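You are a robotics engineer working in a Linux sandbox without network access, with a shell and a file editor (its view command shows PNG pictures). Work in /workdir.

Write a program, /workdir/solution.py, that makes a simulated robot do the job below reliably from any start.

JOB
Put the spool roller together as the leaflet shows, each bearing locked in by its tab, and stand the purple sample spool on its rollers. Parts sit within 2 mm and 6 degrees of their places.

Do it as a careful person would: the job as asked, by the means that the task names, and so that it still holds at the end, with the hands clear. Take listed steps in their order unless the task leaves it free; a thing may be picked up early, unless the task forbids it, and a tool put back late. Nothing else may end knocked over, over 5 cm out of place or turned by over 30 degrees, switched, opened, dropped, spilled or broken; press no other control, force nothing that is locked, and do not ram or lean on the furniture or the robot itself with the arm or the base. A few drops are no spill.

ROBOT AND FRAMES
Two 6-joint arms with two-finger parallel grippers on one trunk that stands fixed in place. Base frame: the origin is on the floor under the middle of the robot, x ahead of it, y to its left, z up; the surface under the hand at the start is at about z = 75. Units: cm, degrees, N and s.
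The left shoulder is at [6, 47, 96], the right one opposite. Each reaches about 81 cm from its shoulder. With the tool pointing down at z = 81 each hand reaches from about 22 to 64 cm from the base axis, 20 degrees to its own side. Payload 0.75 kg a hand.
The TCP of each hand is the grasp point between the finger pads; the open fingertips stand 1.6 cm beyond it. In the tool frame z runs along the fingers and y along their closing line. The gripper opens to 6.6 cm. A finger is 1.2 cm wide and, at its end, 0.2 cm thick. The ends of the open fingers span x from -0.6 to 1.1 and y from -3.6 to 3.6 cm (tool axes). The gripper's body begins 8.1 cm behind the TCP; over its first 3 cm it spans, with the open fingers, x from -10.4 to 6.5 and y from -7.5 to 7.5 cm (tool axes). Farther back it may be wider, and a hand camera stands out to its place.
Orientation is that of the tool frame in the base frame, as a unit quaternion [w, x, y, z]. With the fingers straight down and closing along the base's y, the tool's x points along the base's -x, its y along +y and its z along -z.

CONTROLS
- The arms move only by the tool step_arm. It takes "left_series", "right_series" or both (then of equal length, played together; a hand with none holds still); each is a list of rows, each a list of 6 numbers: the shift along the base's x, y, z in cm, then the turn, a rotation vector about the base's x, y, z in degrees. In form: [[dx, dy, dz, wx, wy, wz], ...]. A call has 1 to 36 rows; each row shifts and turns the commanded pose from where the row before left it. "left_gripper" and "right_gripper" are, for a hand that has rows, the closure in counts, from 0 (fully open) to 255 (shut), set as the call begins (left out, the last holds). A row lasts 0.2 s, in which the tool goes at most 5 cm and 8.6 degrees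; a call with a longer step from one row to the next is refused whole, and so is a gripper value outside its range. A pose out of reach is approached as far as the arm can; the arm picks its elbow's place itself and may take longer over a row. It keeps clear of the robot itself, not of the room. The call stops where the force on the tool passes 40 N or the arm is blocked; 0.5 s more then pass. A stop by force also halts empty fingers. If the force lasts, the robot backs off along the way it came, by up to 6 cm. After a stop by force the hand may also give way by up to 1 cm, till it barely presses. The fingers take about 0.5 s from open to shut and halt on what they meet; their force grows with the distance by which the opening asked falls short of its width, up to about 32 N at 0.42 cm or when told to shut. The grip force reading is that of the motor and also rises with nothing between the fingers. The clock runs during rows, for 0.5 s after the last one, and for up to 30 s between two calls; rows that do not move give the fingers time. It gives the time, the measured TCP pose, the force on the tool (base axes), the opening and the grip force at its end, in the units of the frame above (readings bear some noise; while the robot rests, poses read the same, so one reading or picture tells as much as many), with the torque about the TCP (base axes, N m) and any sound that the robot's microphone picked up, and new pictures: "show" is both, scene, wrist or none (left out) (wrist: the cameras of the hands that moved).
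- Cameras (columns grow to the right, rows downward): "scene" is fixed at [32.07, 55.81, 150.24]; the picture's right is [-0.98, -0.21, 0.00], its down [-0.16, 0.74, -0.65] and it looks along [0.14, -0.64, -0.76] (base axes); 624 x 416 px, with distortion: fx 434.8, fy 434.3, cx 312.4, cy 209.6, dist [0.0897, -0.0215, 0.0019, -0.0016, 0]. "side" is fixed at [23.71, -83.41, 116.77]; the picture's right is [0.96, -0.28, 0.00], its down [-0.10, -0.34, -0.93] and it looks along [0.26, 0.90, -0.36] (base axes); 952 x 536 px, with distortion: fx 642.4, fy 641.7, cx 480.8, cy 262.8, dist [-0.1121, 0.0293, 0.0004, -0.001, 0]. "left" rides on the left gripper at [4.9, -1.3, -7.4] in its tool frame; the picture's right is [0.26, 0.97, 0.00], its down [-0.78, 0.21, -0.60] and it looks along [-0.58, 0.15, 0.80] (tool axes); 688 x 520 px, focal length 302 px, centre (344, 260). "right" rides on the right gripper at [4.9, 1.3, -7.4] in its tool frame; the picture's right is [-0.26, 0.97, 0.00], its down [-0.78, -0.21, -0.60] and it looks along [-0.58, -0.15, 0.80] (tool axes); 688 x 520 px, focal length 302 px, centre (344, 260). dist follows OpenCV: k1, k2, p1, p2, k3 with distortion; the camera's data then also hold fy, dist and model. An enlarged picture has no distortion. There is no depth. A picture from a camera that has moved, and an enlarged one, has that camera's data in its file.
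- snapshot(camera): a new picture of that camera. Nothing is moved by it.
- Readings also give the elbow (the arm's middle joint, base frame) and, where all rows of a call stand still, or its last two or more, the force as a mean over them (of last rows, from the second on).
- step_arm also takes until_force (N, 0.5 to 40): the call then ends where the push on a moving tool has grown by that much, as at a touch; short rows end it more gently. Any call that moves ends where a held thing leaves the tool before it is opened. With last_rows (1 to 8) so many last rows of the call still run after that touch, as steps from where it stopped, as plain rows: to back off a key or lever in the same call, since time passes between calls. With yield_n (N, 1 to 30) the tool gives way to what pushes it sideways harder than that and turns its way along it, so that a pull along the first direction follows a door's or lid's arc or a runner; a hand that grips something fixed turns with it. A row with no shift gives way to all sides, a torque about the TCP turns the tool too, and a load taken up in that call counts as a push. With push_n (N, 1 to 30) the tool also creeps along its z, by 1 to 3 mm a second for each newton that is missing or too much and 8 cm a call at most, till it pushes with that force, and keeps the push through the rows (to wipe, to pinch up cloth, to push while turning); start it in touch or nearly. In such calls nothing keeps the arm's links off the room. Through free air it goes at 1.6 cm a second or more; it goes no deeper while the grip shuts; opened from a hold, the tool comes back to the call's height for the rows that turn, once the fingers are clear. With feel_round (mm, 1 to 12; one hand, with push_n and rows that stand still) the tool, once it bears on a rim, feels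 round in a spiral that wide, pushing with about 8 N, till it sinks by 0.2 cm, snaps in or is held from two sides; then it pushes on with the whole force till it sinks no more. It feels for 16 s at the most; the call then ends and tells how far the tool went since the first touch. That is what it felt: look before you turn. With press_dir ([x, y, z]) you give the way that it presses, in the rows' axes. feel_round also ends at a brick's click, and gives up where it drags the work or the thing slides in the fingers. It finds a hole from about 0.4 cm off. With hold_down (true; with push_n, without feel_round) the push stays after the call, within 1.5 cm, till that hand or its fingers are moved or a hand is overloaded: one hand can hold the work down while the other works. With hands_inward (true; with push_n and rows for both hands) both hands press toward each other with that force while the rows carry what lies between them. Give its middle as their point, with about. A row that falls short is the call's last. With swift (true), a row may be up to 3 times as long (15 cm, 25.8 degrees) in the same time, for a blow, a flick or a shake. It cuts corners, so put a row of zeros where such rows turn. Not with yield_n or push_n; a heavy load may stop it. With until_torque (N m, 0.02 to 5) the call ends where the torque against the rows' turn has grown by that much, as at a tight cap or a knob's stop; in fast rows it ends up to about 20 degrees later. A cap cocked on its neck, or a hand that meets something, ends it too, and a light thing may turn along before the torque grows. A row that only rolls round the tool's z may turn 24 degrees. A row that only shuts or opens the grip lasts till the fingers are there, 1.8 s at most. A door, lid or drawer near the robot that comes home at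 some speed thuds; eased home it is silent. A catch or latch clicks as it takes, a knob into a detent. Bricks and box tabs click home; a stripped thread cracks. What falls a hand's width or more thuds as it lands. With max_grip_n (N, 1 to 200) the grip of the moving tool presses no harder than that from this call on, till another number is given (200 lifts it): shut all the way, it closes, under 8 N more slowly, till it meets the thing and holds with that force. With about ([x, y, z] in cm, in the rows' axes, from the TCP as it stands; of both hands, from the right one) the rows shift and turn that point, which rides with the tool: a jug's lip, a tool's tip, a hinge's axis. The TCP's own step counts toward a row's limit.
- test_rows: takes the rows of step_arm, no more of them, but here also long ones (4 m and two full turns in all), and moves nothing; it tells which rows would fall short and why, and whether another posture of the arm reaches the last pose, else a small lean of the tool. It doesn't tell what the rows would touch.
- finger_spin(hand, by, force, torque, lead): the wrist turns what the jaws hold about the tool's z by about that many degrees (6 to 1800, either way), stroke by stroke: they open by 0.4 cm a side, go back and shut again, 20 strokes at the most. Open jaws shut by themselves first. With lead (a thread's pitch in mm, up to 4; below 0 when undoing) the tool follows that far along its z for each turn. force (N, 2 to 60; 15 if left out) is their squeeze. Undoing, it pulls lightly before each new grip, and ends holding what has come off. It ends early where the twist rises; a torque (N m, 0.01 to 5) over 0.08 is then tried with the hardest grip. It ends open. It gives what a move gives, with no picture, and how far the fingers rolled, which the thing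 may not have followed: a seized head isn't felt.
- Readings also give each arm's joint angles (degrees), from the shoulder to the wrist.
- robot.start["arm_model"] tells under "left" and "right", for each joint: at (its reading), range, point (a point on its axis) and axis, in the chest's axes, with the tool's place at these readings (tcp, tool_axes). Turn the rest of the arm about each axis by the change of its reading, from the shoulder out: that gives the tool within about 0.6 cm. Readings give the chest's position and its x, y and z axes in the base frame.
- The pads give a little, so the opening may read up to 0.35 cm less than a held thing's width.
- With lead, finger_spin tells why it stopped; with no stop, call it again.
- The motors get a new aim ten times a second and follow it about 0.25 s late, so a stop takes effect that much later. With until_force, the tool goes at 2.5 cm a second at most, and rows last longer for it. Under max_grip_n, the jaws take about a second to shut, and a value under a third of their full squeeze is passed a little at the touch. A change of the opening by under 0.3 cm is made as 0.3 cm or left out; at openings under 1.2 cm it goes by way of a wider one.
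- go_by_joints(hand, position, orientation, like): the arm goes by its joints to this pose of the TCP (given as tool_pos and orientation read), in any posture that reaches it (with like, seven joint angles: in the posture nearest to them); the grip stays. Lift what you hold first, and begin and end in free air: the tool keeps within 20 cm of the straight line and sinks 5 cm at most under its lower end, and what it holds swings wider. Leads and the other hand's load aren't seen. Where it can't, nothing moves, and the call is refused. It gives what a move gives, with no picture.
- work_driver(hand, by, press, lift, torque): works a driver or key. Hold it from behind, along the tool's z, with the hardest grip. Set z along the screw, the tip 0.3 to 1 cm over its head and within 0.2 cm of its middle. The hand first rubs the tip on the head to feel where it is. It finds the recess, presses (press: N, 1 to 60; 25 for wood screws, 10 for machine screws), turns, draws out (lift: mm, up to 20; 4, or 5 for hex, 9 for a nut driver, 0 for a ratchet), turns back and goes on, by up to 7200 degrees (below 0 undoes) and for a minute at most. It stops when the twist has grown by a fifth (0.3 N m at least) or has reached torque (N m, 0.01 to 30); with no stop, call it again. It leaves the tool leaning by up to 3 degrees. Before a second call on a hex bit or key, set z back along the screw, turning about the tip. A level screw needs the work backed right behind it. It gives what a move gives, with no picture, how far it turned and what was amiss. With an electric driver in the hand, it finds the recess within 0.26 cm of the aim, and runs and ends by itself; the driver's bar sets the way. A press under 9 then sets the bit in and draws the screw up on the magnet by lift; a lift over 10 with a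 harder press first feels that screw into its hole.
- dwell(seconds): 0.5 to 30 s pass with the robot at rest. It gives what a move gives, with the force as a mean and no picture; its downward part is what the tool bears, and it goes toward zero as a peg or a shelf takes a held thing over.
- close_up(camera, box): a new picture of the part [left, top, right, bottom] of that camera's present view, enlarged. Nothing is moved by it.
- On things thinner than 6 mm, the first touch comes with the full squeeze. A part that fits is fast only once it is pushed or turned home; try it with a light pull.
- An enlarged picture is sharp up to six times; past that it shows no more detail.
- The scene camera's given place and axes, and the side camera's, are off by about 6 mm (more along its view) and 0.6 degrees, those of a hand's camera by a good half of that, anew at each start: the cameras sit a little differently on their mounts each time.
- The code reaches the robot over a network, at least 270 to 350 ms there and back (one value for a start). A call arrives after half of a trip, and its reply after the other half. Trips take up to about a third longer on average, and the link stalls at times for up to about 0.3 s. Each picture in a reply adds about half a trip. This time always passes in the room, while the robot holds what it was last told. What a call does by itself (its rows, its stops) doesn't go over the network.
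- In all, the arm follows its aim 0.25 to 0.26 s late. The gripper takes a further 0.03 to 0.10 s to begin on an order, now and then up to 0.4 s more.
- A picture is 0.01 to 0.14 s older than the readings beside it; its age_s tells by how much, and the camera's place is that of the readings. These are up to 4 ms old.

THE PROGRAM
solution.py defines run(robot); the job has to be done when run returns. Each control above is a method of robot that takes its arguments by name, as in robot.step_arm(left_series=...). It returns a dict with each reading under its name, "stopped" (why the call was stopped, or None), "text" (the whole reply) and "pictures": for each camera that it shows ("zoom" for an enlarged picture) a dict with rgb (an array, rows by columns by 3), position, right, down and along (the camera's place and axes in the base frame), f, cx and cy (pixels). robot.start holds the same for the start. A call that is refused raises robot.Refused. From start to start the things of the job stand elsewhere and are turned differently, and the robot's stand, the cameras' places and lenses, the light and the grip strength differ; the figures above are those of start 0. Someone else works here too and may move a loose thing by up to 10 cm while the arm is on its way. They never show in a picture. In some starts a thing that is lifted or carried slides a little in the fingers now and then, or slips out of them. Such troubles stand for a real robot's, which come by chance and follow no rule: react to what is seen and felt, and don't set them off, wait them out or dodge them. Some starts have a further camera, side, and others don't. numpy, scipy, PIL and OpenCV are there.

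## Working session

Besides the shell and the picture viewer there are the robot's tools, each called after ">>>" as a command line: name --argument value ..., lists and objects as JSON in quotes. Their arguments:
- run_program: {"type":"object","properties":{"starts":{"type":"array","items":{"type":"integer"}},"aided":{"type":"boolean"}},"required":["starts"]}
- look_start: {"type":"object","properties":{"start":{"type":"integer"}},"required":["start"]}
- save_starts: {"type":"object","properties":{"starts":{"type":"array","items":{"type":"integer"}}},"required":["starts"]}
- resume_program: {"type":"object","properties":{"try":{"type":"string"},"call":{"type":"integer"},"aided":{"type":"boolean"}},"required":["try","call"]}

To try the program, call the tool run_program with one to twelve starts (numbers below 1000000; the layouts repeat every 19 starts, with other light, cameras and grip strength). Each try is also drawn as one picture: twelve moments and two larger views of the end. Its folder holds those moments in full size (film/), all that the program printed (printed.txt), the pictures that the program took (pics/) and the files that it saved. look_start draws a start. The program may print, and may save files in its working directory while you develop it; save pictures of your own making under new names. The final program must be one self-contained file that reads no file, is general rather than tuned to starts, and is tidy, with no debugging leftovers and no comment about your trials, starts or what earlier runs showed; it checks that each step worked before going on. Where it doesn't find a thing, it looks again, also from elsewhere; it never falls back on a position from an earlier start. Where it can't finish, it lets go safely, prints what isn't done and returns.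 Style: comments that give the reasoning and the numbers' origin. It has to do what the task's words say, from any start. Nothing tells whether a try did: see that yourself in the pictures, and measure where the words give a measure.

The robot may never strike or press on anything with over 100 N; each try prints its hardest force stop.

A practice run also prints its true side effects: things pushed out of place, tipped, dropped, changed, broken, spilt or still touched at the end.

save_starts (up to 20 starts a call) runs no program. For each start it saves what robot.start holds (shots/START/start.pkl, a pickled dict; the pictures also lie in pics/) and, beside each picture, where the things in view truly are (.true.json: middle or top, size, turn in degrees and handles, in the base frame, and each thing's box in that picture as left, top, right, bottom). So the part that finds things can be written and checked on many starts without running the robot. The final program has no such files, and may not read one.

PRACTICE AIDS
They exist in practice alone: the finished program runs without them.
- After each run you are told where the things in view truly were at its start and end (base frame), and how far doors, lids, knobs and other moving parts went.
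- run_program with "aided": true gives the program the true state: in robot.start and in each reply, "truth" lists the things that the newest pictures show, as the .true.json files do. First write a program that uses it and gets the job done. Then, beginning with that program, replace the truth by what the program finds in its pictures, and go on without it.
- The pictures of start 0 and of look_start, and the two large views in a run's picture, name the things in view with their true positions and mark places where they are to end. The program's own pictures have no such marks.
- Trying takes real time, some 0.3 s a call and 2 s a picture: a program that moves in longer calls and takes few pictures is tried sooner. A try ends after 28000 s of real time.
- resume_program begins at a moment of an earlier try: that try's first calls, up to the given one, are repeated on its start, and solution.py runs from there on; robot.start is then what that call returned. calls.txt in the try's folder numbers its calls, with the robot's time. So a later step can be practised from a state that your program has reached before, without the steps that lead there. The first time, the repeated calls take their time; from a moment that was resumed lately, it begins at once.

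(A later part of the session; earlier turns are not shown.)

```bash
cd /workdir/dev; cat src/90_job.py
```

```text
# ------------------------------------------------------------------------------------------ The job

# From the shapes: how high over its seat a part first meets the rim of what it goes into.
RIMS = {FRAME: 0.9, ROLLER: 2.9, BEARING: 0.5, TAB: 2.2, GUIDE: 0.9, SPOOL: 0.44}
# Offsets to try at a rim, round a hole or across a slot. The rims' chamfers catch a part from 1.5 mm off,
# and the errors of the part in the hand and of its place add up to 3 mm at worst.
ROUND = [(0, 0)] * 2 + [*polygon(0, 0.1, 4), (0, 0), *polygon(0, 0.18, 6), (0, 0), *polygon(0, 0.28, 8)]
ACROSS = [(0, y) for y in (0, 0.14, -0.14, 0, 0.28, -0.28, 0.14, -0.14, 0.4, -0.4)]
# Pushing fingers lean by 48 degrees: their tips then pass over the cradle, and the hand clears the bench.
PUSH_WAY = rot((-48, 0, 0)) @ -UP
# The two tool poses, in a bearing's axes, that lay the tips' edge level across its face.
PUSHES = [grasp_pose(np.array([0, 0.45, -0.11]), m * np.cross(X, PUSH_WAY), PUSH_WAY, 0) for m in (1, -1)]
# A bearing is short for its width: pushed at its middle it tips over, and then binds like a drawer.
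# So it is pushed low, and in rounds, as it comes free when the push lets up: (height, righting, force).
PUSH_ROUNDS = ((-0.3, 3, 1), (-0.45, 3, 2), (0, 0, 2), (-0.3, 0, 4))
# This far out and up, a pushing hand's camera has the whole bearing in view.
STAND_BY = (4.5, 2.8)


class Pusher:
    """One hand's shut fingertips before a bearing.

    Places are in the axes of the housing, and tell where the bearing's middle would be if it touched the tips.
    """

    def __init__(self, arm, place, base):
        # Where the tab is in, the hand only backs the frame up, on the blade 3.7 mm before the bearing.
        self.arm, self.backing = arm, place.locked
        self.axis = base @ place.T @ pose(at=(0.37 * self.backing - CRADLE_Y) * Y)
        self.stance = min(PUSHES, key=lambda P: strain(arm, self.axis @ P))
        self.out, self.trim, self.spot = place.out, np.zeros(3), np.zeros(3)
        self.proud = -(inv(place.T) @ place.thing.seat)[:3, 1] * (1, 0, 1)

    def choose_spot(self, height, righting):
        """Push at that height, and toward where a canted bearing stands proud; cradle and rails set the limits."""
        if not self.backing:
            self.spot = np.clip(height * UP + righting * self.proud, (-0.2, 0, -0.45), (0.2, 0, 0.5))

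    def tool(self, out, up=0.0):
        return self.axis @ pose(at=self.spot + self.trim + (0, out, up)) @ self.stance

    @property
    def tip(self):
        return (inv(self.axis) @ self.arm.tool @ inv(self.stance))[:3, 3]


def push(pushers, step, force):
    """Move both tips in by step, and press with force besides; gives their mean distance from the frames' middles."""
    play({p.arm: p.arm.pressing(p.tool(p.tip[1] - step), -force * p.axis[:3, 1]) for p in pushers})
    for p in pushers:
        # A tip that strays from its spot is steered back by about half of that.
        p.trim -= (p.tip - p.spot) * (0.6, 0, 0.5)
    return np.mean([p.tip[1] for p in pushers])


class Job(Hands):
    """Building the spool roller."""

    def __init__(self, robot):
        super().__init__(robot)
        self.foot = Place(BASE, np.eye(4), [])
        self.groups = leaflet(self.foot)
        self.places = [self.foot, *itertools.chain(*self.groups)]

    @property
    def base(self):
        return self.foot.thing

    def built(self):
        return [thing for thing in self.things if thing.seat is not None]

    def set_base(self, T):
        """Note where the base is, and with it all that is built on it."""
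        for thing in self.built():
            thing.T = T @ thing.seat

    def place_base(self):
        """Stand the base between the trays with its slots pointing ahead, so that each arm has one frame's side."""
        if self.missing([BASE]):
            self.survey()
        base, = self.all(BASE)
        (x, y), (u, v) = (tray[:2, 3] for tray in self.trays)
        # Near the robot, where leaning hands still reach it from both sides, but clear of the bench's edge.
        middle = (max(min(x, u) - 3.4, 34), (y + v) / 2 - np.clip((y + v) / 2, -1.5, 1.5), TABLE)
        # Farther out, the guide's hole has to be at the near end to be in reach.
        goals = [pose((0, 0, turn), middle) for turn in ((0, 180) if middle[0] < 42 else (0,))]

        def handy():
            steps = [apart(goal, base.T) for goal in goals]
            return any(norm(step[:3]) < 3 and abs(step[5]) < 15 for step in steps)

        if self.holder() and self.holder().held is not base and not handy():
            self.put_aside(self.holder())
        if any(arm.held is base for arm in self.arms) or not handy():
            self.put_down(self.holder() or self.fetch(BASE, goals), goals)
        if not handy():
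            raise Failed('the base does not stand where both arms can work at it')
        self.foot.thing, base.seat = base, np.eye(4)

    def holder(self):
        """The arm that holds a part, if any; never do both."""
        return next((arm for arm in self.arms if arm.held), None)

    def facing(self, thing):
        """The arm on a built-in part's side of the base, which can look into the housings there."""
        return self.left if thing.centre[1] > self.base.centre[1] else self.right

    def see_assembly(self, arm, anchors, reach=1.2, turns=(0, -4, 4)):
        """Find what is built so far, and then the anchors alone; gives whether both show."""
        # A part that may sit wrongly would draw the fit away.
        built = [place.thing for place in self.places if place.thing and not place.unchecked]
        whole = joined(FRAME if len(built) > 1 else BASE, [(t.shape, t.seat) for t in built])
        part = joined(anchors[0].kind, [(place.thing.shape, place.thing.seat) for place in anchors])
        picture = arm.picture(carry(self.base.T, part.shape.centre), part.shape.radius + reach)
        guesses = [about(self.base.centre, (0, 0, turn)) @ level(self.base.T, TABLE) for turn in turns]
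        T, _, share = picture.match(whole, guesses, reach, self.blockers(arm, picture, *built), 2)
        if share < 0.6:
            return False
        self.set_base(T)
        # The base lies flat, but a frame sways in its slot.
        start, sway = (level(T, T[2, 3]), 0.2) if part.name == 'base' else (T, 2)
        T, info, share = picture.best_fit(part, [start], [spread([0.2, 0.2, 0.2, sway, sway, 2])],
                                          self.blockers(arm, picture, *(place.thing for place in anchors)))
        if share < 0.6:
            return False
        self.set_base(fuse(level(T, TABLE), spread([1, 1, 0.08, 1, 1, 5]), T, info)[0])
        return True

    def locate(self, arm, anchors):
        """See the assembly from where the arm is, or from beside that if the load is in the way."""
        here, things = arm.tool, [place.thing for place in anchors]
        T = self.vantage(arm, here, Group([(t.shape, t.seat) for t in things]), self.base.T, 0.4, *things)
        if norm(T[:3, 3] - here[:3, 3]) > 1:
            self.travel(arm, T, alone=False)
        if self.see_assembly(arm, anchors):
            return
        # Someone may have moved it by 10 cm, so it is sought from high up. Its two ends look
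        # too much alike from there, so the one that has turned less is taken for the same.
        for turn, arm in itertools.product((10, 170, 80, -70), sorted(self.arms, key=lambda arm: bool(arm.held))):
            if self.view(arm, self.base.centre, arm.sight(self.base.centre, turn, 20), 36):
                if self.see_assembly(arm, [self.foot], 12, sorted(range(-88, 89, 8), key=abs)):
                    if len(self.built()) == 1:
                        # While nothing stands on it, it is found like any loose part, and can be put back.
                        base, self.foot.thing = self.base, None
                        base.seat = None
                        self.find_again(base)
                    raise Failed('the base did not show where it had been')
        raise Failed('the base is not to be found')

    def tool_for(self, arm, place, *by, motion=np.eye(4)):
        """The tool's pose that has the held part so far from its place, in the place's axes, after a motion."""
        return self.base.T @ place.T @ pose(at=by) @ motion @ inv(arm.hold)

    def offset(self, arm, place, motion=np.eye(4)):
        """How far the held part is from its place, in the place's axes: the converse of tool_for."""
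        return (inv(self.base.T @ place.T) @ arm.tool @ arm.hold @ inv(motion))[:3, 3]

    def line_up(self, arm, place):
        """See where the place is now, and hover over it."""
        self.locate(arm, place.anchors)
        T = self.tool_for(arm, place, 0, 0, RIMS[place.kind] + 2)
        if norm(T[:3, 3] - arm.tool[:3, 3]) > 1:
            self.travel(arm, T)

    def aim_anew(self, arm, place):
        """Lift the part, and measure it and its place once more."""
        arm.move(self.tool_for(arm, place, 0, 0, RIMS[place.kind] + 2), speed=1)
        if not self.see_hold(arm):
            raise Failed(f'the {place.kind.name} has slid')
        self.line_up(arm, place)

    def lean_on(self, arm, place, T, force):
        """Go to the tool pose T, and push on from there with a force in the place's axes."""
        play({arm: arm.pressing(T, (self.base.T @ place.T)[:3, :3] @ force, 5)})

    def peck(self, arm, place, offsets, motion=np.eye(4)):
        """Lower the part on its place, at one offset after the other, till it sinks past the rim."""
        rim, trim, doubt = RIMS[place.kind], np.zeros(2), 0
        for offset in offsets:
            if doubt >= 4:
                self.aim_anew(arm, place)
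                doubt = 0
            # The joints scatter by as much as the offsets differ; trim takes out what the hand misses by.
            for _ in range(3):
                x, y = offset - trim
                arm.move(self.tool_for(arm, place, x, y, rim + 0.8, motion=motion), speed=1, rest=1)
                arm.glide(self.tool_for(arm, place, x, y, rim + 0.15, motion=motion))
                miss = self.offset(arm, place, motion)[:2] - offset
                if norm(miss) > 0.6:
                    raise Failed(f'the {place.kind.name} is held off its place')
                trim += 0.6 * miss
                if norm(miss) < 0.15:
                    break
            arm.glide(self.tool_for(arm, place, x, y, rim - 0.55, motion=motion))
            # On the rim the part stays up, in the opening it follows: half of the way tells them apart.
            if self.offset(arm, place, motion)[2] > rim - 0.28:
                # On one end of a frame, more than this would turn it in the fingers.
                arm.press(-(3.5 if place.kind is FRAME else 5) * UP)
            sunk = rim - self.offset(arm, place, motion)[2]
            if sunk > 0.28:
                return
            # A part that has sunk only a little may have moved in the fingers.
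            doubt += 4 if sunk > 0.15 else 1
        raise Failed(f'the {place.kind.name} does not go in')

    def straight_in(self, arm, place):
        """Put the guide into its hole, or the spool between the rollers' flanges."""
        self.peck(arm, place, ROUND)
        self.seat(arm, place)

    def centre_in(self, arm, place):
        """Stand the spool on the rollers, midway between their flanges: it has nearly 3 mm of play to each side."""
        self.straight_in(arm, place)
        x, y, z = self.offset(arm, place)
        # Lifted by a third of the flanges' height, it is laid against one pair and then the other.
        stops = []
        for side in (1, -1):
            self.lean_on(arm, place, self.tool_for(arm, place, x, y + 0.5 * side, z + 0.15), 0.5 * side * Y)
            stops.append(self.offset(arm, place)[1])
        y = middle = np.mean(stops)
        for _ in range(4):
            arm.glide(self.tool_for(arm, place, x, y, z + 0.15))
            arm.glide(self.tool_for(arm, place, x, y, z - 0.1))
            miss = self.offset(arm, place)[1] - middle
            if abs(miss) < 0.06:
                break
            y -= 0.6 * miss
        if self.offset(arm, place)[2] > z + 0.2:
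            raise Failed('the spool stands on a flange')

    def end_in(self, arm, place):
        """Put a frame in: one end dips into the slot and is laid against the slot's end; then the other follows.

        That leaves only the way across the slot to be found by trying.
        """
        def motion(side, x, tilt):
            """The first end so far beyond its place, and the other one raised."""
            return pose(at=x * side * X) @ about((5.2 * side, 0, 0), (0, tilt * side, 0))

        def tool(side, y, x, tilt):
            return self.tool_for(arm, place, 0, y, RIMS[FRAME] - 0.55, motion=motion(side, x, tilt))

        # Tilted by 5 degrees, the second end stays 9 mm higher and so over the rim.
        side = min((1, -1), key=lambda side: strain(arm, tool(side, 0, -0.5, 5)))
        self.peck(arm, place, ACROSS, motion(side, -0.5, 5))
        y = self.offset(arm, place)[1]
        # 1 N holds it to the slot's end, and is too little to push the base along.
        for x, tilt, down in ((-0.1, 5, 0), (0.1, 4, 0), (0.1, 1.5, 0.5), (0.05, 0, 1.5)):
            self.lean_on(arm, place, tool(side, y, x, tilt), (side, 0, -down))
        self.seat(arm, place)

    def tilt_in(self, arm, place):
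        """Put a roller in: one flange goes first and is laid against its frame, which leaves room for the other.

        The flanges have 1.7 mm of play between the frames; tilted by 12 degrees, the second is still over the top.
        """
        def tool(side, up, tilt, y):
            """The first flange so high over its seat, and so far toward the middle."""
            return self.tool_for(arm, place, 0, y * side, up, motion=about((0, -3 * side, 0), (tilt * side, 0, 0)))

        side = min((1, -1), key=lambda side: strain(arm, tool(side, 2.1, 12, 0)))
        arm.move(tool(side, 3.3, 12, 0.15))
        arm.settle(tool(side, 3.3, 12, 0.15), carry(arm.hold, (0, -3 * side, -1.3)))
        for step in ((2.1, 12, 0.15), (2.05, 12, -0.2), (1.9, 0, -0.15), (1.0, 0, -0.05)):
            arm.glide(tool(side, *step))
        # A flange that stands on a frame keeps the roller 2.9 cm up.
        if self.offset(arm, place)[2] > 2.3:
            raise Failed('the roller does not go in')
        self.seat(arm, place)

    def cradle(self, arm, place):
        """Set the bearing on its cradle, as far in as the rails let the fingers.

        It goes in just above the cradle and then straight down: dragged, it would turn in the fingers.
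        """
        tips = np.vstack([finger_sections(side)[0] for side in (-1, 1)])
        inmost = CRADLE_Y + carry(inv(arm.hold), tips)[:, 1].min()
        # The tips keep 1.3 mm off the rails; more than 1 mm out, the bearing would topple off the cradle's end.
        wanted = np.array([0, np.clip(RAILS_Y + 0.13 - inmost, 0.02, 0.1)])
< truncated lines 280-297 >
...self, arm, place):
        """Put a tab in: one corner dips in first and finds the frame's face and its post; then the other follows.

        The channel is only 0.5 mm wider and 0.6 mm thicker than the blade, less than the joints scatter.
        """
        def tool(side, x, y, dip, tilt, swing=0.0):
            """The first corner so far toward its post, out and under the rim; the other one raised and swung out."""
            turn = np.array([0, tilt, -swing]) * side
            return self.tool_for(arm, place, x * side, y, RIMS[TAB] - dip, motion=about((1.5 * side, 0, 0), turn))

        def corner():
            """Where that corner has got to, in the same terms; z is negative under the rim."""
            tab = inv(self.base.T @ place.T) @ arm.tool @ arm.hold
            return carry(tab, (1.5 * side, 0, 0)) * (side, 1, 1) - (1.5, 0, RIMS[TAB])

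        # Tilted by 18 degrees, the second corner stays 9 mm higher and so over the rails.
        side = min((1, -1), key=lambda side: strain(arm, tool(side, 0, 0, 0, 18)))
        # How far the tab hangs out of the fingers shows by a touch on top of the frame.
        arm.move(tool(side, -0.4, -TAB_Y, -0.9, 18), speed=1.5)
        arm.settle(tool(side, -0.4, -TAB_Y, -0.9, 18))
        arm.glide(tool(side, -0.4, -TAB_Y, 0.35, 18))
        arm.hold = inv(arm.tool) @ shifted(arm.tool @ arm.hold, -np.clip(corner()[2], -0.2, 0.6) * UP)
        # The corner goes down in the open between the lips, where a miss of 3 mm does no harm.
        arm.glide(tool(side, -0.4, -TAB_Y, -0.6, 18), tool(side, -0.75, 0.45, -0.6, 18), speed=0.6)
        arm.settle(tool(side, -0.75, 0.45, -0.6, 18), carry(arm.hold, (1.5 * side, 0, 0)))
        arm.glide(tool(side, -0.75, 0.45, 0.55, 18), speed=0.35)
        # The frame sways in its slot, by up to 4 mm at the top, before it stops the blade.
        face = 0.3
        for count in range(6):
            self.lean_on(arm, place, tool(side, -0.75, face - 0.18, 0.55, 18), -0.4 * Y)
            before, face = face, corner()[1]
            # Friction in the joints can feel like the face, so a stop well short of it has to be repeated.
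            if face > before - 0.08 and (face < 0.1 or count > 1):
                break
        if not -0.75 < face < 0.35 or corner()[2] > -0.25:
            raise Failed('the tab does not find the face of the frame')
        # 1 N holds the blade to its post; twice that would push the base along.
        hug = np.array([0.9 * side, -0.4, 0])
        self.lean_on(arm, place, tool(side, -0.15, face, 0.55, 18), hug)
        # The second corner clears its post from a tilt of 10 degrees on, if swung from 1 degree in to 2 out.
        for swing in (0.7, 3, -1.5, 5):
            for x, dip, tilt in ((-0.08, 0.42, 10), (-0.03, 0.42, 5), (-0.03, 0.85, 3.5)):
                self.lean_on(arm, place, tool(side, x, face, dip, tilt, swing), hug)
            if corner()[2] < -0.42:
                break
        else:
            raise Failed('the tab does not go in')
        self.lean_on(arm, place, tool(side, 0, face + 0.05, 1.1, 0, swing / 2), -UP)
        if corner()[2] > -0.75:
            # It stands on the bearing, 5 mm under the rim: lift it, and go down along the rails' lips instead.
            for dip, down in ((0.3, 0), (1.1, 1)):
                self.lean_on(arm, place, tool(side, 0, face + 0.3, dip, 0), (0, 0.6, -down))
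        # Outside the lips the blade would be 6 mm from the face.
        if corner()[1] > face + 0.5:
            raise Failed('the tab is not between its rails')
        try:
            self.seat(arm, place)
        except Failed:
            place.barred = True
            raise

    def seat(self, arm, place):
        """Go down to the seat in steps too short to build up much force, and rock the part if it binds."""
        x, y, top = self.offset(arm, place)
        for z in np.linspace(top, -0.2, 1 + math.ceil(abs(top + 0.2) / 0.8))[1:]:
            arm.glide(self.tool_for(arm, place, x, y, z), speed=0.35)
            if self.offset(arm, place)[2] > z + 0.45:
                break
        # 1.5 N sideways frees the part and is too little to shift the base, which the 6 N hold down.
        for x, y in ((0, 0), (1, 0), (-1, 0), (0, 1), (0, -1), (0, 0)):
            if self.offset(arm, place)[2] < 0.15:
                return
            arm.press(self.base.T[:3, :3] @ (1.5 * x, 1.5 * y, -6))
        # Less than this may be a slide in the fingers. Drawn out again, a part that is home could
        # wedge and take the whole assembly along; so it is let go, and the picture decides.
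        if self.offset(arm, place)[2] > 0.8:
            raise Failed(f'the {place.kind.name} does not go down')

    def build_in(self, group):
        """Put one more part of this group at its place."""
        free, kind = [place for place in group if not place.thing], group[0].kind
        goals = [self.base.T @ place.T for place in free]
        arm = self.holder() or self.fetch(kind, goals)
        place, thing = free[self.bring(arm, goals, RIMS[kind] + 2)], arm.held
        self.line_up(arm, place)
        ways_in = {FRAME: self.end_in, ROLLER: self.tilt_in, BEARING: self.cradle, TAB: self.corner_in,
                   GUIDE: self.straight_in, SPOOL: self.centre_in}
        ways_in[kind](arm, place)
        self.let_go(arm)
        place.thing, thing.seat = thing, place.T
        self.inspect(arm, place)

    def sits(self, arm, place):
        """Whether a picture shows the part at its place, or None if it shows too little of it.

        A bearing may be anywhere along its cradle, and canted. The spool has play between the
        rollers' flanges, but leans only where it stands on one of them.
        """
        thing, kind, T0 = place.thing, place.kind, self.base.T @ place.T
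        picture = arm.picture(thing.centre, thing.shape.radius + 1.1)
        others = self.blockers(arm, picture, thing)
        # With the four deviations allowed below, any other part may be 3 mm or 8 degrees off. The slots
        # leave it less than that, and a part that has not gone in is off by 5 mm or more.
        starts, slide, cant = [np.eye(4)], 0.08, 2
        if kind is BEARING:
            ways = [(y, 0, 0) for y in np.arange(BEARING_Y, 1.9, 0.27)] + [(0.5, *turn) for turn in polygon(0, 13, 8)]
            starts, slide, cant = [pose((x, 0, z), (y - CRADLE_Y) * Y) for y, x, z in ways], 2, 20
        elif kind is FRAME:
            # With one end left on the rim, its other end would still fit.
            starts += [about((5.2 * side, 0, 0), (0, 5.5 * side, 0)) for side in (1, -1)]
        elif kind is SPOOL:
            starts, slide, cant = [pose(at=y * Y) for y in (-0.2, 0, 0.2)], 0.15, 0.6
        fit = picture.best_fit(kind, [T0 @ T for T in starts], [spread([0.05, 0.1, 0.05, 3, 3, 3], T0)], others)

        def believed(view):
            # In the shade an empty housing is as red as a seal, and has a round edge too.
            return (picture.shows(kind, fit[0], fit[2], others, view)
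                    and (kind is not BEARING or picture.steely(fit[0], others)))

        if kind is BEARING and not believed(0):
            # On the cradle it may also lean against the rails, or on the stub.
            slumped = [T0 @ pose((x, 0, z)) for x in (-20, 10, 25, 40) for z in (-25, 0, 25)]
            fit = max(fit, picture.match(kind, slumped, 0.8, others), key=lambda fit: picture.merit(kind, fit, others))
        T, misfit = fuse(T0, spread([0.08, slide, 0.08, cant, cant, cant], T0), *fit[:2])
        if misfit > 4 or not believed(0.3):
            return None if min(picture.in_view(kind.shape, U, others) for U in (fit[0], thing.T)) < 0.36 else False
        if kind is BEARING:
            thing.seat = inv(self.base.T) @ T
            self.set_base(self.base.T)
        return True

    def inspect(self, arm, place):
        """Check that a part sits at its place, from other sides too if need be; else note where it is."""
        thing, place.unchecked, doubts = place.thing, True, 0
        # First from where the hand is, if that shows enough; then from outside the part's own frame.
        for turn in (None, -40, 10, -80):
            if turn is None:
                view, hiding = View(arm.tool @ arm.mount), arm.fingers() + self.bodies(thing)
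                if norm(view.camera[:3, 3] - thing.centre) > 30 or view.in_view(thing.shape, thing.T, hiding) < 0.25:
                    continue
            else:
                arm = self.facing(thing)
                if not self.view(arm, thing.centre, arm.sight(thing.centre, turn, 38), 14 + 2 * thing.shape.radius):
                    continue
            self.locate(arm, place.anchors)
            verdict = self.sits(arm, place)
            if verdict:
                doubts = 0
                break
            doubts += verdict is False
        place.unchecked = False
        if doubts:
            place.thing, thing.seat = None, None
            if not self.look(arm, thing, 1.5):
                self.find_again(thing)
            raise Failed(f'the {thing.kind.name} does not sit right')

    def stand_by(self, pushers):
        """Bring each hand before the bearing on its side; the nearer one first, as it is in the other's way."""
        for p in sorted(pushers, key=lambda p: norm((p.arm.tool[:3, 3] - self.base.centre)[:2])):
            self.travel(p.arm, p.tool(*STAND_BY), alone=False)

    def push_home(self, pair):
        """Push two facing bearings in with both hands at once, so that the base stays where it is."""
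        pair, pushers = sorted(pair, key=lambda place: -place.thing.centre[1]), []
        self.stand_by([Pusher(arm, place, self.base.T) for arm, place in zip(self.arms, pair)])
        for arm, place in zip(self.arms, pair):
            self.inspect(arm, place.lock if place.locked else place)
            pushers.append(Pusher(arm, place, self.base.T))
        self.stand_by(pushers)
        for p in pushers:
            p.choose_spot(*PUSH_ROUNDS[0][:2])
            p.arm.move(p.tool(p.out + 1.6, 1.0), gap=0, rest=3)
            p.arm.move(p.tool(p.out + 0.6), speed=1)
            p.arm.settle(p.tool(p.out + 0.6))
        for height, righting, force in PUSH_ROUNDS:
            least, idle = math.inf, 0
            for p in pushers:
                p.choose_spot(height, righting)
            # Steps of 3 mm along the cradle and of 1.4 mm in the pocket, till two in a row gain nothing.
            while idle < 2:
                out = push(pushers, 0.3 if 1.2 < least < math.inf else 0.14, force if idle else 0.3)
                least, idle = min(least, out), idle + 1 if out > least - 0.04 else 0
            push(pushers, -0.3, 0)
            if least < BEARING_Y - 0.03:
                break
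        for p in pushers:
            p.arm.glide(p.tool(max(1.5, p.tip[1] + 0.5), 0.4), speed=0.5)
            p.arm.move(p.tool(*STAND_BY))
            p.arm.grip(OPEN)
        for place in pair:
            place.lock.barred = False
        # The push squeezes the frames too, which may shift the other pair.
        for place in self.places:
            if place.kind is BEARING and place.thing and not place.locked:
                self.inspect(self.facing(place.thing), place)
        if not all(place.home for place in pair):
            raise Failed('a bearing does not go home')

    def get_ready(self):
        """Calibrate the arms and find all parts."""
        for arm in self.arms:
            arm.take_aim()
        for arm in self.arms:
            self.park(arm)
            arm.find_skew()
        self.calibrate()
        self.survey()

    def next_step(self):
        """The first thing in the leaflet's order that is not done, as a function, or None."""
        if not self.trays:
            return self.get_ready
        if not self.base:
            return self.place_base
        for place in self.places:
            if place.unchecked:
                return functools.partial(self.inspect, self.facing(place.thing), place)
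        for group in self.groups:
            if not all(place.thing for place in group):
                return functools.partial(self.build_in, group)
            if not all(place.home for place in group):
                return functools.partial(self.push_home, group)
        return None

    def recover(self, failures):
        """Draw back from where a step failed, and see to a part that is lost or won't go in.

        After every third failure in a row, a held part is laid down, to be taken afresh. A tab is
        after each: it may have turned in the fingers, which the camera can't tell.
        """
        for arm in self.arms:
            thing, T = arm.held, arm.tool
            if thing and arm.gap < arm.grasp.width / 2:
                arm.put_off()
                thing.T = thing.kind.settled(thing.T, self.floor(thing.centre, thing.kind))
                arm.move(shifted(T, 3 * UP), speed=1)
                self.find_again(thing)
            elif T[2, 3] < TABLE + 9 or clearance(arm.body(T, arm.gap), self.bodies()) < 1:
                arm.move(shifted(T, 3 * UP) if thing else back_off(T, 4), speed=1)
        kind = self.holder() and self.holder().held.kind
        if kind is TAB or (kind and failures % 3 == 0):
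            self.put_aside(self.holder())

    def work(self):
        """Do step after step; one that fails is taken up again from what is seen then.

        It gives up after ten failures in a row, which is three fresh grasps, or after thirty in all.
        """
        in_a_row = 0
        for _ in range(30):
            try:
                if in_a_row:
                    self.recover(in_a_row)
                while step := self.next_step():
                    step()
                    in_a_row = 0
                return
            except Exception as trouble:
                print('Trying again:', trouble)
                in_a_row += 1
                if in_a_row > 9:
                    return

    def leave(self):
        """Lay down what a hand still holds, and take both hands out of the way."""
        for _ in range(3):
            try:
                if self.next_step():
                    self.recover(0)
                for arm in sorted(self.arms, key=lambda arm: abs(arm.tool[1, 3])):
                    self.park(arm)
                return
            except Exception as trouble:
                print('While drawing back:', trouble)

    def undone(self):
        """How many parts of each name are not at their places."""
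        return collections.Counter(place.kind.name for place in self.places
                                   if not place.thing or place.unchecked or not place.home)


def run(robot):
    job = Job(robot)
    job.work()
    job.leave()
    if job.undone():
        print('Not in place:', ', '.join(f'{count} x {name}' for name, count in job.undone().items()))
    else:
        print('The spool roller is put together, and the spool stands on its rollers.')
```

```bash
cd /workdir/dev; cat src/85_hands.py; cat chaos2.py; cat fn.sh
```

```text
# ----------------------------------------------------------------------------------------- Handling

class Hands(Bench):
    """Taking a part, carrying it and letting it go."""

    def loose(self, kind):
        return [thing for thing in self.all(kind) if thing.seat is None]

    def fetch(self, kind, goals):
        """Take a loose part of this kind so that it can be put at one of the goals; gives the arm."""
        for arm in self.arms:
            # An empty hand needs under 0.3 degrees; more means that the robot's aim has strayed from ours.
            if np.abs(arm.sag).max() > 0.45:
                arm.take_aim()
                arm.sag = np.zeros(6)
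        # A round may go to a drag, a shove, a relay, or a part that is no longer where it was.
        for _ in range(8):
            if not self.loose(kind):
                self.survey()
            things = self.loose(kind)
            # One that lies where a part is to go would be in the way of the others.
            things = [thing for thing in things if any(norm(thing.centre - carry(T, kind.shape.centre))
                                                       < 2 * kind.shape.radius for T in goals)] or things
            plan, spot = best_plan(self, takes(self, things), goals), None
            if plan is None:
                plan, spot = relay_plan(self, things, goals)
            if plan is None and kind is BASE:
                self.drag(things[0], goals[0])
                continue
            if plan is None:
                # It may take two relays: the first lays it so that the second can stand it upright.
                plan, spot = relay_plan(self, things, [T for T in free_spots(self, things[0]) if T[2, 2] > 0.99])
            if plan is None:
                self.shove(things[0])
                continue
            plan = self.approach(plan, goals if spot is None else [spot])
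            if plan:
                self.take(plan)
                if spot is None:
                    return plan.arm
                self.put_down(plan.arm, [spot])
        raise Failed(f'the {kind.name} does not come to lie handily')

    def drag(self, base, goal):
        """Draw a base that no grasp reaches toward the goal, with the shut fingertips hooked into a slot."""
        arm, T, way = hook_plan(self, base, goal)
        self.travel(arm, back_off(T, HOVER))
        arm.move(shifted(T, 1.5 * UP), gap=0, rest=3)
        arm.glide(T)
        # The base slides at 3 N; as much again from above keeps the tips from riding out of the slot.
        play({arm: arm.pressing(shifted(T, DRAG * way), 3 * (way - UP), 15)})
        arm.press(np.zeros(3))
        arm.move(shifted(arm.tool, 4 * UP), speed=1)
        base.T = shifted(base.T, DRAG * way)
        self.find_again(base)

    def shove(self, thing):
        """Push a part that no grasp reaches, unless a new look shows that it lies otherwise than thought."""
        before = thing.T
        self.find_again(thing)
        if norm(thing.centre - carry(before, thing.shape.centre)) > 0.5:
            return
        arm, T, way = shove_plan(self, thing)
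        thing.tried.append(T)
        self.travel(arm, back_off(T, HOVER))
        arm.move(back_off(T, 1.5), gap=0, rest=3)
        arm.settle(back_off(T, 1.5))
        # In steps, and no farther once the hand lags by 5 mm, which is a push of some 5 N.
        for step in np.linspace(0, SHOVE, 5):
            arm.glide(shifted(T, step * way))
            if norm(carry(arm.tool, PAD) - carry(T, PAD) - step * way) > 0.5:
                break
        arm.move(back_off(shifted(arm.tool, -0.4 * way), 4), speed=1)
        self.find_again(thing)

    def approach(self, plan, goals):
        """Hover over the thing and look; gives the plan that suits what is seen there, or None."""
        arm, thing = plan.arm, plan.thing
        for _ in range(3):
            hover = back_off(thing.T @ plan.grasp.pose, HOVER)
            self.travel(arm, self.vantage(arm, hover, thing.shape, thing.T, 0.75, thing))
            if not self.look_round(arm, thing):
                before = thing.centre
                self.find_again(thing)
                if norm(thing.centre - before) > 0.6:
                    return None
            plan = best_plan(self, takes(self, [thing], [arm]), goals)
            # What is seen holds best for the posture that it was seen from, so a much turned hand looks anew.
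            if plan is None or norm(apart(thing.T @ plan.grasp.pose, arm.tool)[3:]) < 25:
                break
        return plan

    def take(self, plan):
        """Go in along the fingers, check that the part is still there, grip it and lift it clear."""
        _, arm, thing, grasp = plan
        T = thing.T @ grasp.pose
        thing.tried.append(T)
        if norm(arm.tool[:3, 3] - back_off(T, HOVER)[:3, 3]) > 2:
            self.travel(arm, back_off(T, HOVER))
        arm.grip(grasp.gap)
        arm.move(back_off(T, 2.2), speed=1.5)
        picture = arm.picture(thing.centre, thing.shape.radius + 0.8)
        others = self.blockers(arm, picture, thing)
        if (picture.coloured(thing.kind, thing.T, others, 1.0) < (0.1 if thing.kind.painted else 0.35)
                and picture.fit(thing.shape, thing.T, spread([0.1] * 3 + [1] * 3), others, 5)[2] < 0.8):
            raise Failed(f'the {thing.kind.name} is no longer there')
        for back in (1.0, 0):
            arm.move(back_off(T, back), speed=0.5, rest=1)
            arm.settle(back_off(T, back))
        # Three times the joints' scatter means that a finger stands on something.
        if norm(carry(arm.tool, PAD) - carry(T, PAD)) > 0.35:
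            raise Failed(f'the fingers do not get round the {thing.kind.name}')
        arm.grip(0)
        # The pads give by 0.8 mm on these hard parts; a wrong pair of faces is off by 3 mm or more.
        if abs(arm.gap + 0.08 - grasp.width) > 0.25:
            arm.grip(grasp.gap)
            raise Failed(f'the fingers shut to the wrong width for the {thing.kind.name}')
        # The pads centre and square the part; what is off along them stays.
        x, _, z, _, turn, _ = apart(inv(T) @ arm.tool, np.eye(4))
        arm.take_up(thing, grasp, inv(grasp.pose @ pose((0, turn, 0), (x, 0, z))))
        arm.move(shifted(arm.tool, 2.5 * UP), speed=0.6, learn=0.6)

    def see_hold(self, arm):
        """Measure how the part sits in the fingers; gives False if it has slid."""
        kind, shape = arm.held.kind, arm.held.shape
        picture = arm.picture(carry(arm.tool @ arm.hold, shape.centre), shape.radius + 0.8)
        T0, pads = arm.tool @ arm.hold, arm.tool @ pose(at=PAD)
        others = arm.fingers() + self.bodies()
        # A part can shift along the pads and turn about their closing line, and hardly else. The camera
        # looks along a tab and can't tell its turn or distance; those are known from when it was taken.
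        turning = np.array([2, 6, 2]) * (0.02 if kind is TAB else 1)

        def fit_from(turns, shifts):
            starts = [pads @ pose((0, turn, 0), (x, 0, z)) @ inv(pads) @ T0 for turn in turns for x, z in shifts]
            covs = [spread([give, 0.04, give, *turning], T0, pads) for give in (0.06, 0.2)]
            return picture.best_fit(kind, starts, covs, others)

        fit = fit_from([0], [(0, 0)] + [(-0.15, 0), (0.15, 0)] * (kind is TAB))
        # Between the fingers a part is in their shade, so fewer of its edges show than on a tray.
        if kind is not TAB and not picture.shows(kind, fit[0], fit[2] + 0.04, others, 0):
            slid = fit_from((0, -9, 9, -18, 18, -30, 30), ((0, 0), (-0.4, 0), (0.4, 0), (0, 0.5)))
            if picture.merit(kind, slid, others) > picture.merit(kind, fit, others) + 0.1:
                fit = slid
        T, info, share = fit
        least = 0.45 if kind is TAB or (kind is BEARING and picture.steely(T, others)) else 0.6
        if share < least or picture.coloured(kind, T, others, 1.0) < 0.3 * (not kind.painted):
            raise Failed(f'the {kind.name} does not show between the fingers')
        if kind is TAB:
            sight = np.r_[unit(pads[:3, 3] - picture.camera[:3, 3]), 0, 0, 0]
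            info = blurred(info, np.outer(sight, sight) + spread([0.03] * 6))
        # A part that slides goes down; for a tab that is felt later, on top of the frame.
        sinking = spread([0, 0, 0 if kind is TAB else 0.2, 0, 0, 0])
        fused, misfit = fuse(T0, spread([0.08, 0.04, 0.08, *turning * (1, 0.5, 1)], T0, pads) + sinking, T, info)
        arm.hold = inv(arm.tool) @ (fused if misfit < 4 or kind is TAB else T)
        # More than this calls for another pose of the hand.
        step = apart(arm.tool @ arm.hold, T0)
        return norm(step[:3]) < 0.5 and norm(step[3:]) < 8

    def bring(self, arm, goals, height):
        """Carry the held part to that height over the handiest of the goals; gives its index."""
        for _ in range(3):
            # With the part already in the hand, a stance that is barred by a hair is still worth a try.
            grasp = arm.grasp._replace(pose=inv(arm.hold))
            _, i, turn = best_stance(arm, goals, grasp, self.bodies(), 1.4 * BARRED)
            if i is None:
                raise Failed(f'the {arm.held.kind.name} sits badly in the fingers')
            arm.hold = arm.hold @ inv(turn)
            self.travel(arm, shifted(goals[i], height * UP) @ inv(arm.hold))
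            if self.see_hold(arm):
                return i
        raise Failed(f'the {arm.held.kind.name} keeps sliding')

    def let_go(self, arm):
        """Ease off, open as far as there is room, and draw back: the hand strays by up to 4 mm as it starts."""
        thing = arm.held
        arm.unload()
        # A bearing is hardly pressed on, and a slip of the hand could pull it off its cradle.
        if thing.kind is not BEARING:
            arm.press(np.zeros(3))
        T, others = arm.tool, self.bodies()
        # Fingers that are in a frame's slots must not open against it, or it would hang on them.
        gaps = [gap for gap in arm.grasp.gap + np.array([0.6, 1.2])
                if gap <= OPEN and clearance(arm.fingers(T, gap), arm.load(T)) > 0] + [arm.grasp.gap]
        arm.grip(max(gaps, key=lambda gap: 0.1 * gap + min(0.3, clearance(arm.fingers(T, gap), others))))
        arm.put_off()
        if thing.kind is BEARING:
            # Straight up, so that a finger that brushes it does not draw it off its cradle.
            arm.move(shifted(T, 2 * UP), speed=0.5, rest=0)
        arm.move(back_off(T, HOVER), speed=1.2)
        arm.grip(OPEN)

    def lower(self, arm, T):
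        """Set the held part down, with the tool at T; it aims 2.5 mm lower, so that the part surely rests."""
        thing = arm.held
        arm.move(shifted(T, 0.7 * UP), speed=1)
        arm.settle(shifted(T, 0.7 * UP))
        arm.glide(shifted(T, -0.25 * UP))
        self.let_go(arm)
        # A bearing that stands edge on to the camera is not looked at till it is taken again.
        if View(arm.tool @ arm.mount).facing(thing.shape, thing.T) > 0.2 and not self.look(arm, thing, 1.2):
            self.find_again(thing)

    def put_down(self, arm, spots):
        """Put the held part at the handiest of these poses."""
        self.lower(arm, spots[self.bring(arm, spots, 2.5)] @ inv(arm.hold))

    def put_aside(self, arm):
        """Lay the held part at a free spot: in a way in which it rests, or else just as it hangs."""
        spots = free_spots(self, arm.held)
        try:
            return self.put_down(arm, spots)
        except Failed:
            if not arm.held:
                raise
        others = self.bodies()
        turns = [arm.tool[:3, :3]] + [rot(yaw * UP) @ DOWN for yaw in range(0, 360, 45)]
        for spot, R in itertools.product(spots, turns):
            low = min(carry(U, shape.skin)[:, 2].min() for shape, U in arm.fingers(pose(R)) + arm.load(pose(R)))
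            middle, floor = carry(spot, arm.held.shape.centre), carry(spot, arm.held.shape.skin)[:, 2].min()
            T = pose(R, np.r_[(middle - carry(pose(R) @ arm.hold, arm.held.shape.centre))[:2], floor - low])
            if arm.room(T) > 0 and clearance(arm.body(shifted(T, 0.5 * UP), arm.grasp.gap), others, 0.4) >= 0.4:
                self.travel(arm, shifted(T, 2.5 * UP))
                return self.lower(arm, T)
        raise Failed(f'there is no room to lay the {arm.held.kind.name} down')


CH=dict(done=set(),left=None,p={BASE:.2,FRAME:.4,ROLLER:.4,BEARING:.2,TAB:.25,GUIDE:.5,SPOOL:.4},most={BASE:8,FRAME:16,ROLLER:12,BEARING:9,TAB:20,GUIDE:11,SPOOL:12})
def _tu(arm,r,thing,*a):
    CH['left']=None
    if thing not in CH['done']:
        CH['done'].add(thing); rng=CH['rng']
        if rng.random()<CH['p'][thing.kind]: CH['left']=int(rng.integers(0,CH['most'][thing.kind]))
wrap(Arm,'take_up',_tu)
_play=play
def play(orders,gap=None):
    _play(orders,gap)
    arm=next(iter(orders))
    if arm.held and gap is None and CH['left'] is not None:
        CH['left']-=1
        if CH['left']<0:
            CH['left']=None
            print('CHAOS drop',arm.robot.n,arm.name,arm.held.kind.name,carry(arm.tool@arm.hold,arm.held.shape.centre))
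            CUR.clear()
            arm.grip(min(OPEN,arm.grasp.gap+.4))
            if carry(arm.tool@arm.hold,arm.held.shape.skin)[:,2].min()<TABLE+7: arm.move(shifted(arm.tool,(1.5 if arm.held.kind is not BEARING else 2.5)*UP),speed=1,learn=0)
            arm.grip(0)
            if arm.gap<arm.grasp.width/2: raise Stopped('chaos: the held thing left the tool')
            print('CHAOS regripped',arm.gap); raise Stopped('chaos: regripped')
def _abort(b,n): pass
_rec=Job.recover
def _r(b,n):
    NF[0]=min(NF[0],0)
    if b.robot.t>3900 or n>4: raise KeyboardInterrupt('dev abort')
    return _rec(b,n)
Job.recover=_r
wrap(Hands,'shove',lambda b,r,t: print('  shoved',t.centre,'up',t.T[2,:3]),lambda b,t: print(' SHOVE',b.robot.n,t.kind.name,t.centre,'up',t.T[2,:3]))
wrap(Bench,'find_again',lambda b,r,t: print('  FOUND',t.kind.name,t.centre,'up',t.T[2,:3],'yaw %.0f'%heading(t.T)))
def run(robot):
    CH['rng']=np.random.default_rng(int(abs(sum(robot.start['left_tool_pos'])*100+sum(robot.start['right_tool_pos'])*7000)))
    b=Job(Proxy(robot))
    finish(b,b.work)
sh_ () 
{ 
    awk -v a="== CP $2 " -v b="== CP $3 " 'index($0,b)==1{exit} index($0,a)==1{f=1} f' $1/log.txt | sed 's/  */ /g; s/\[ /[/g' | cut -c1-175
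}
```

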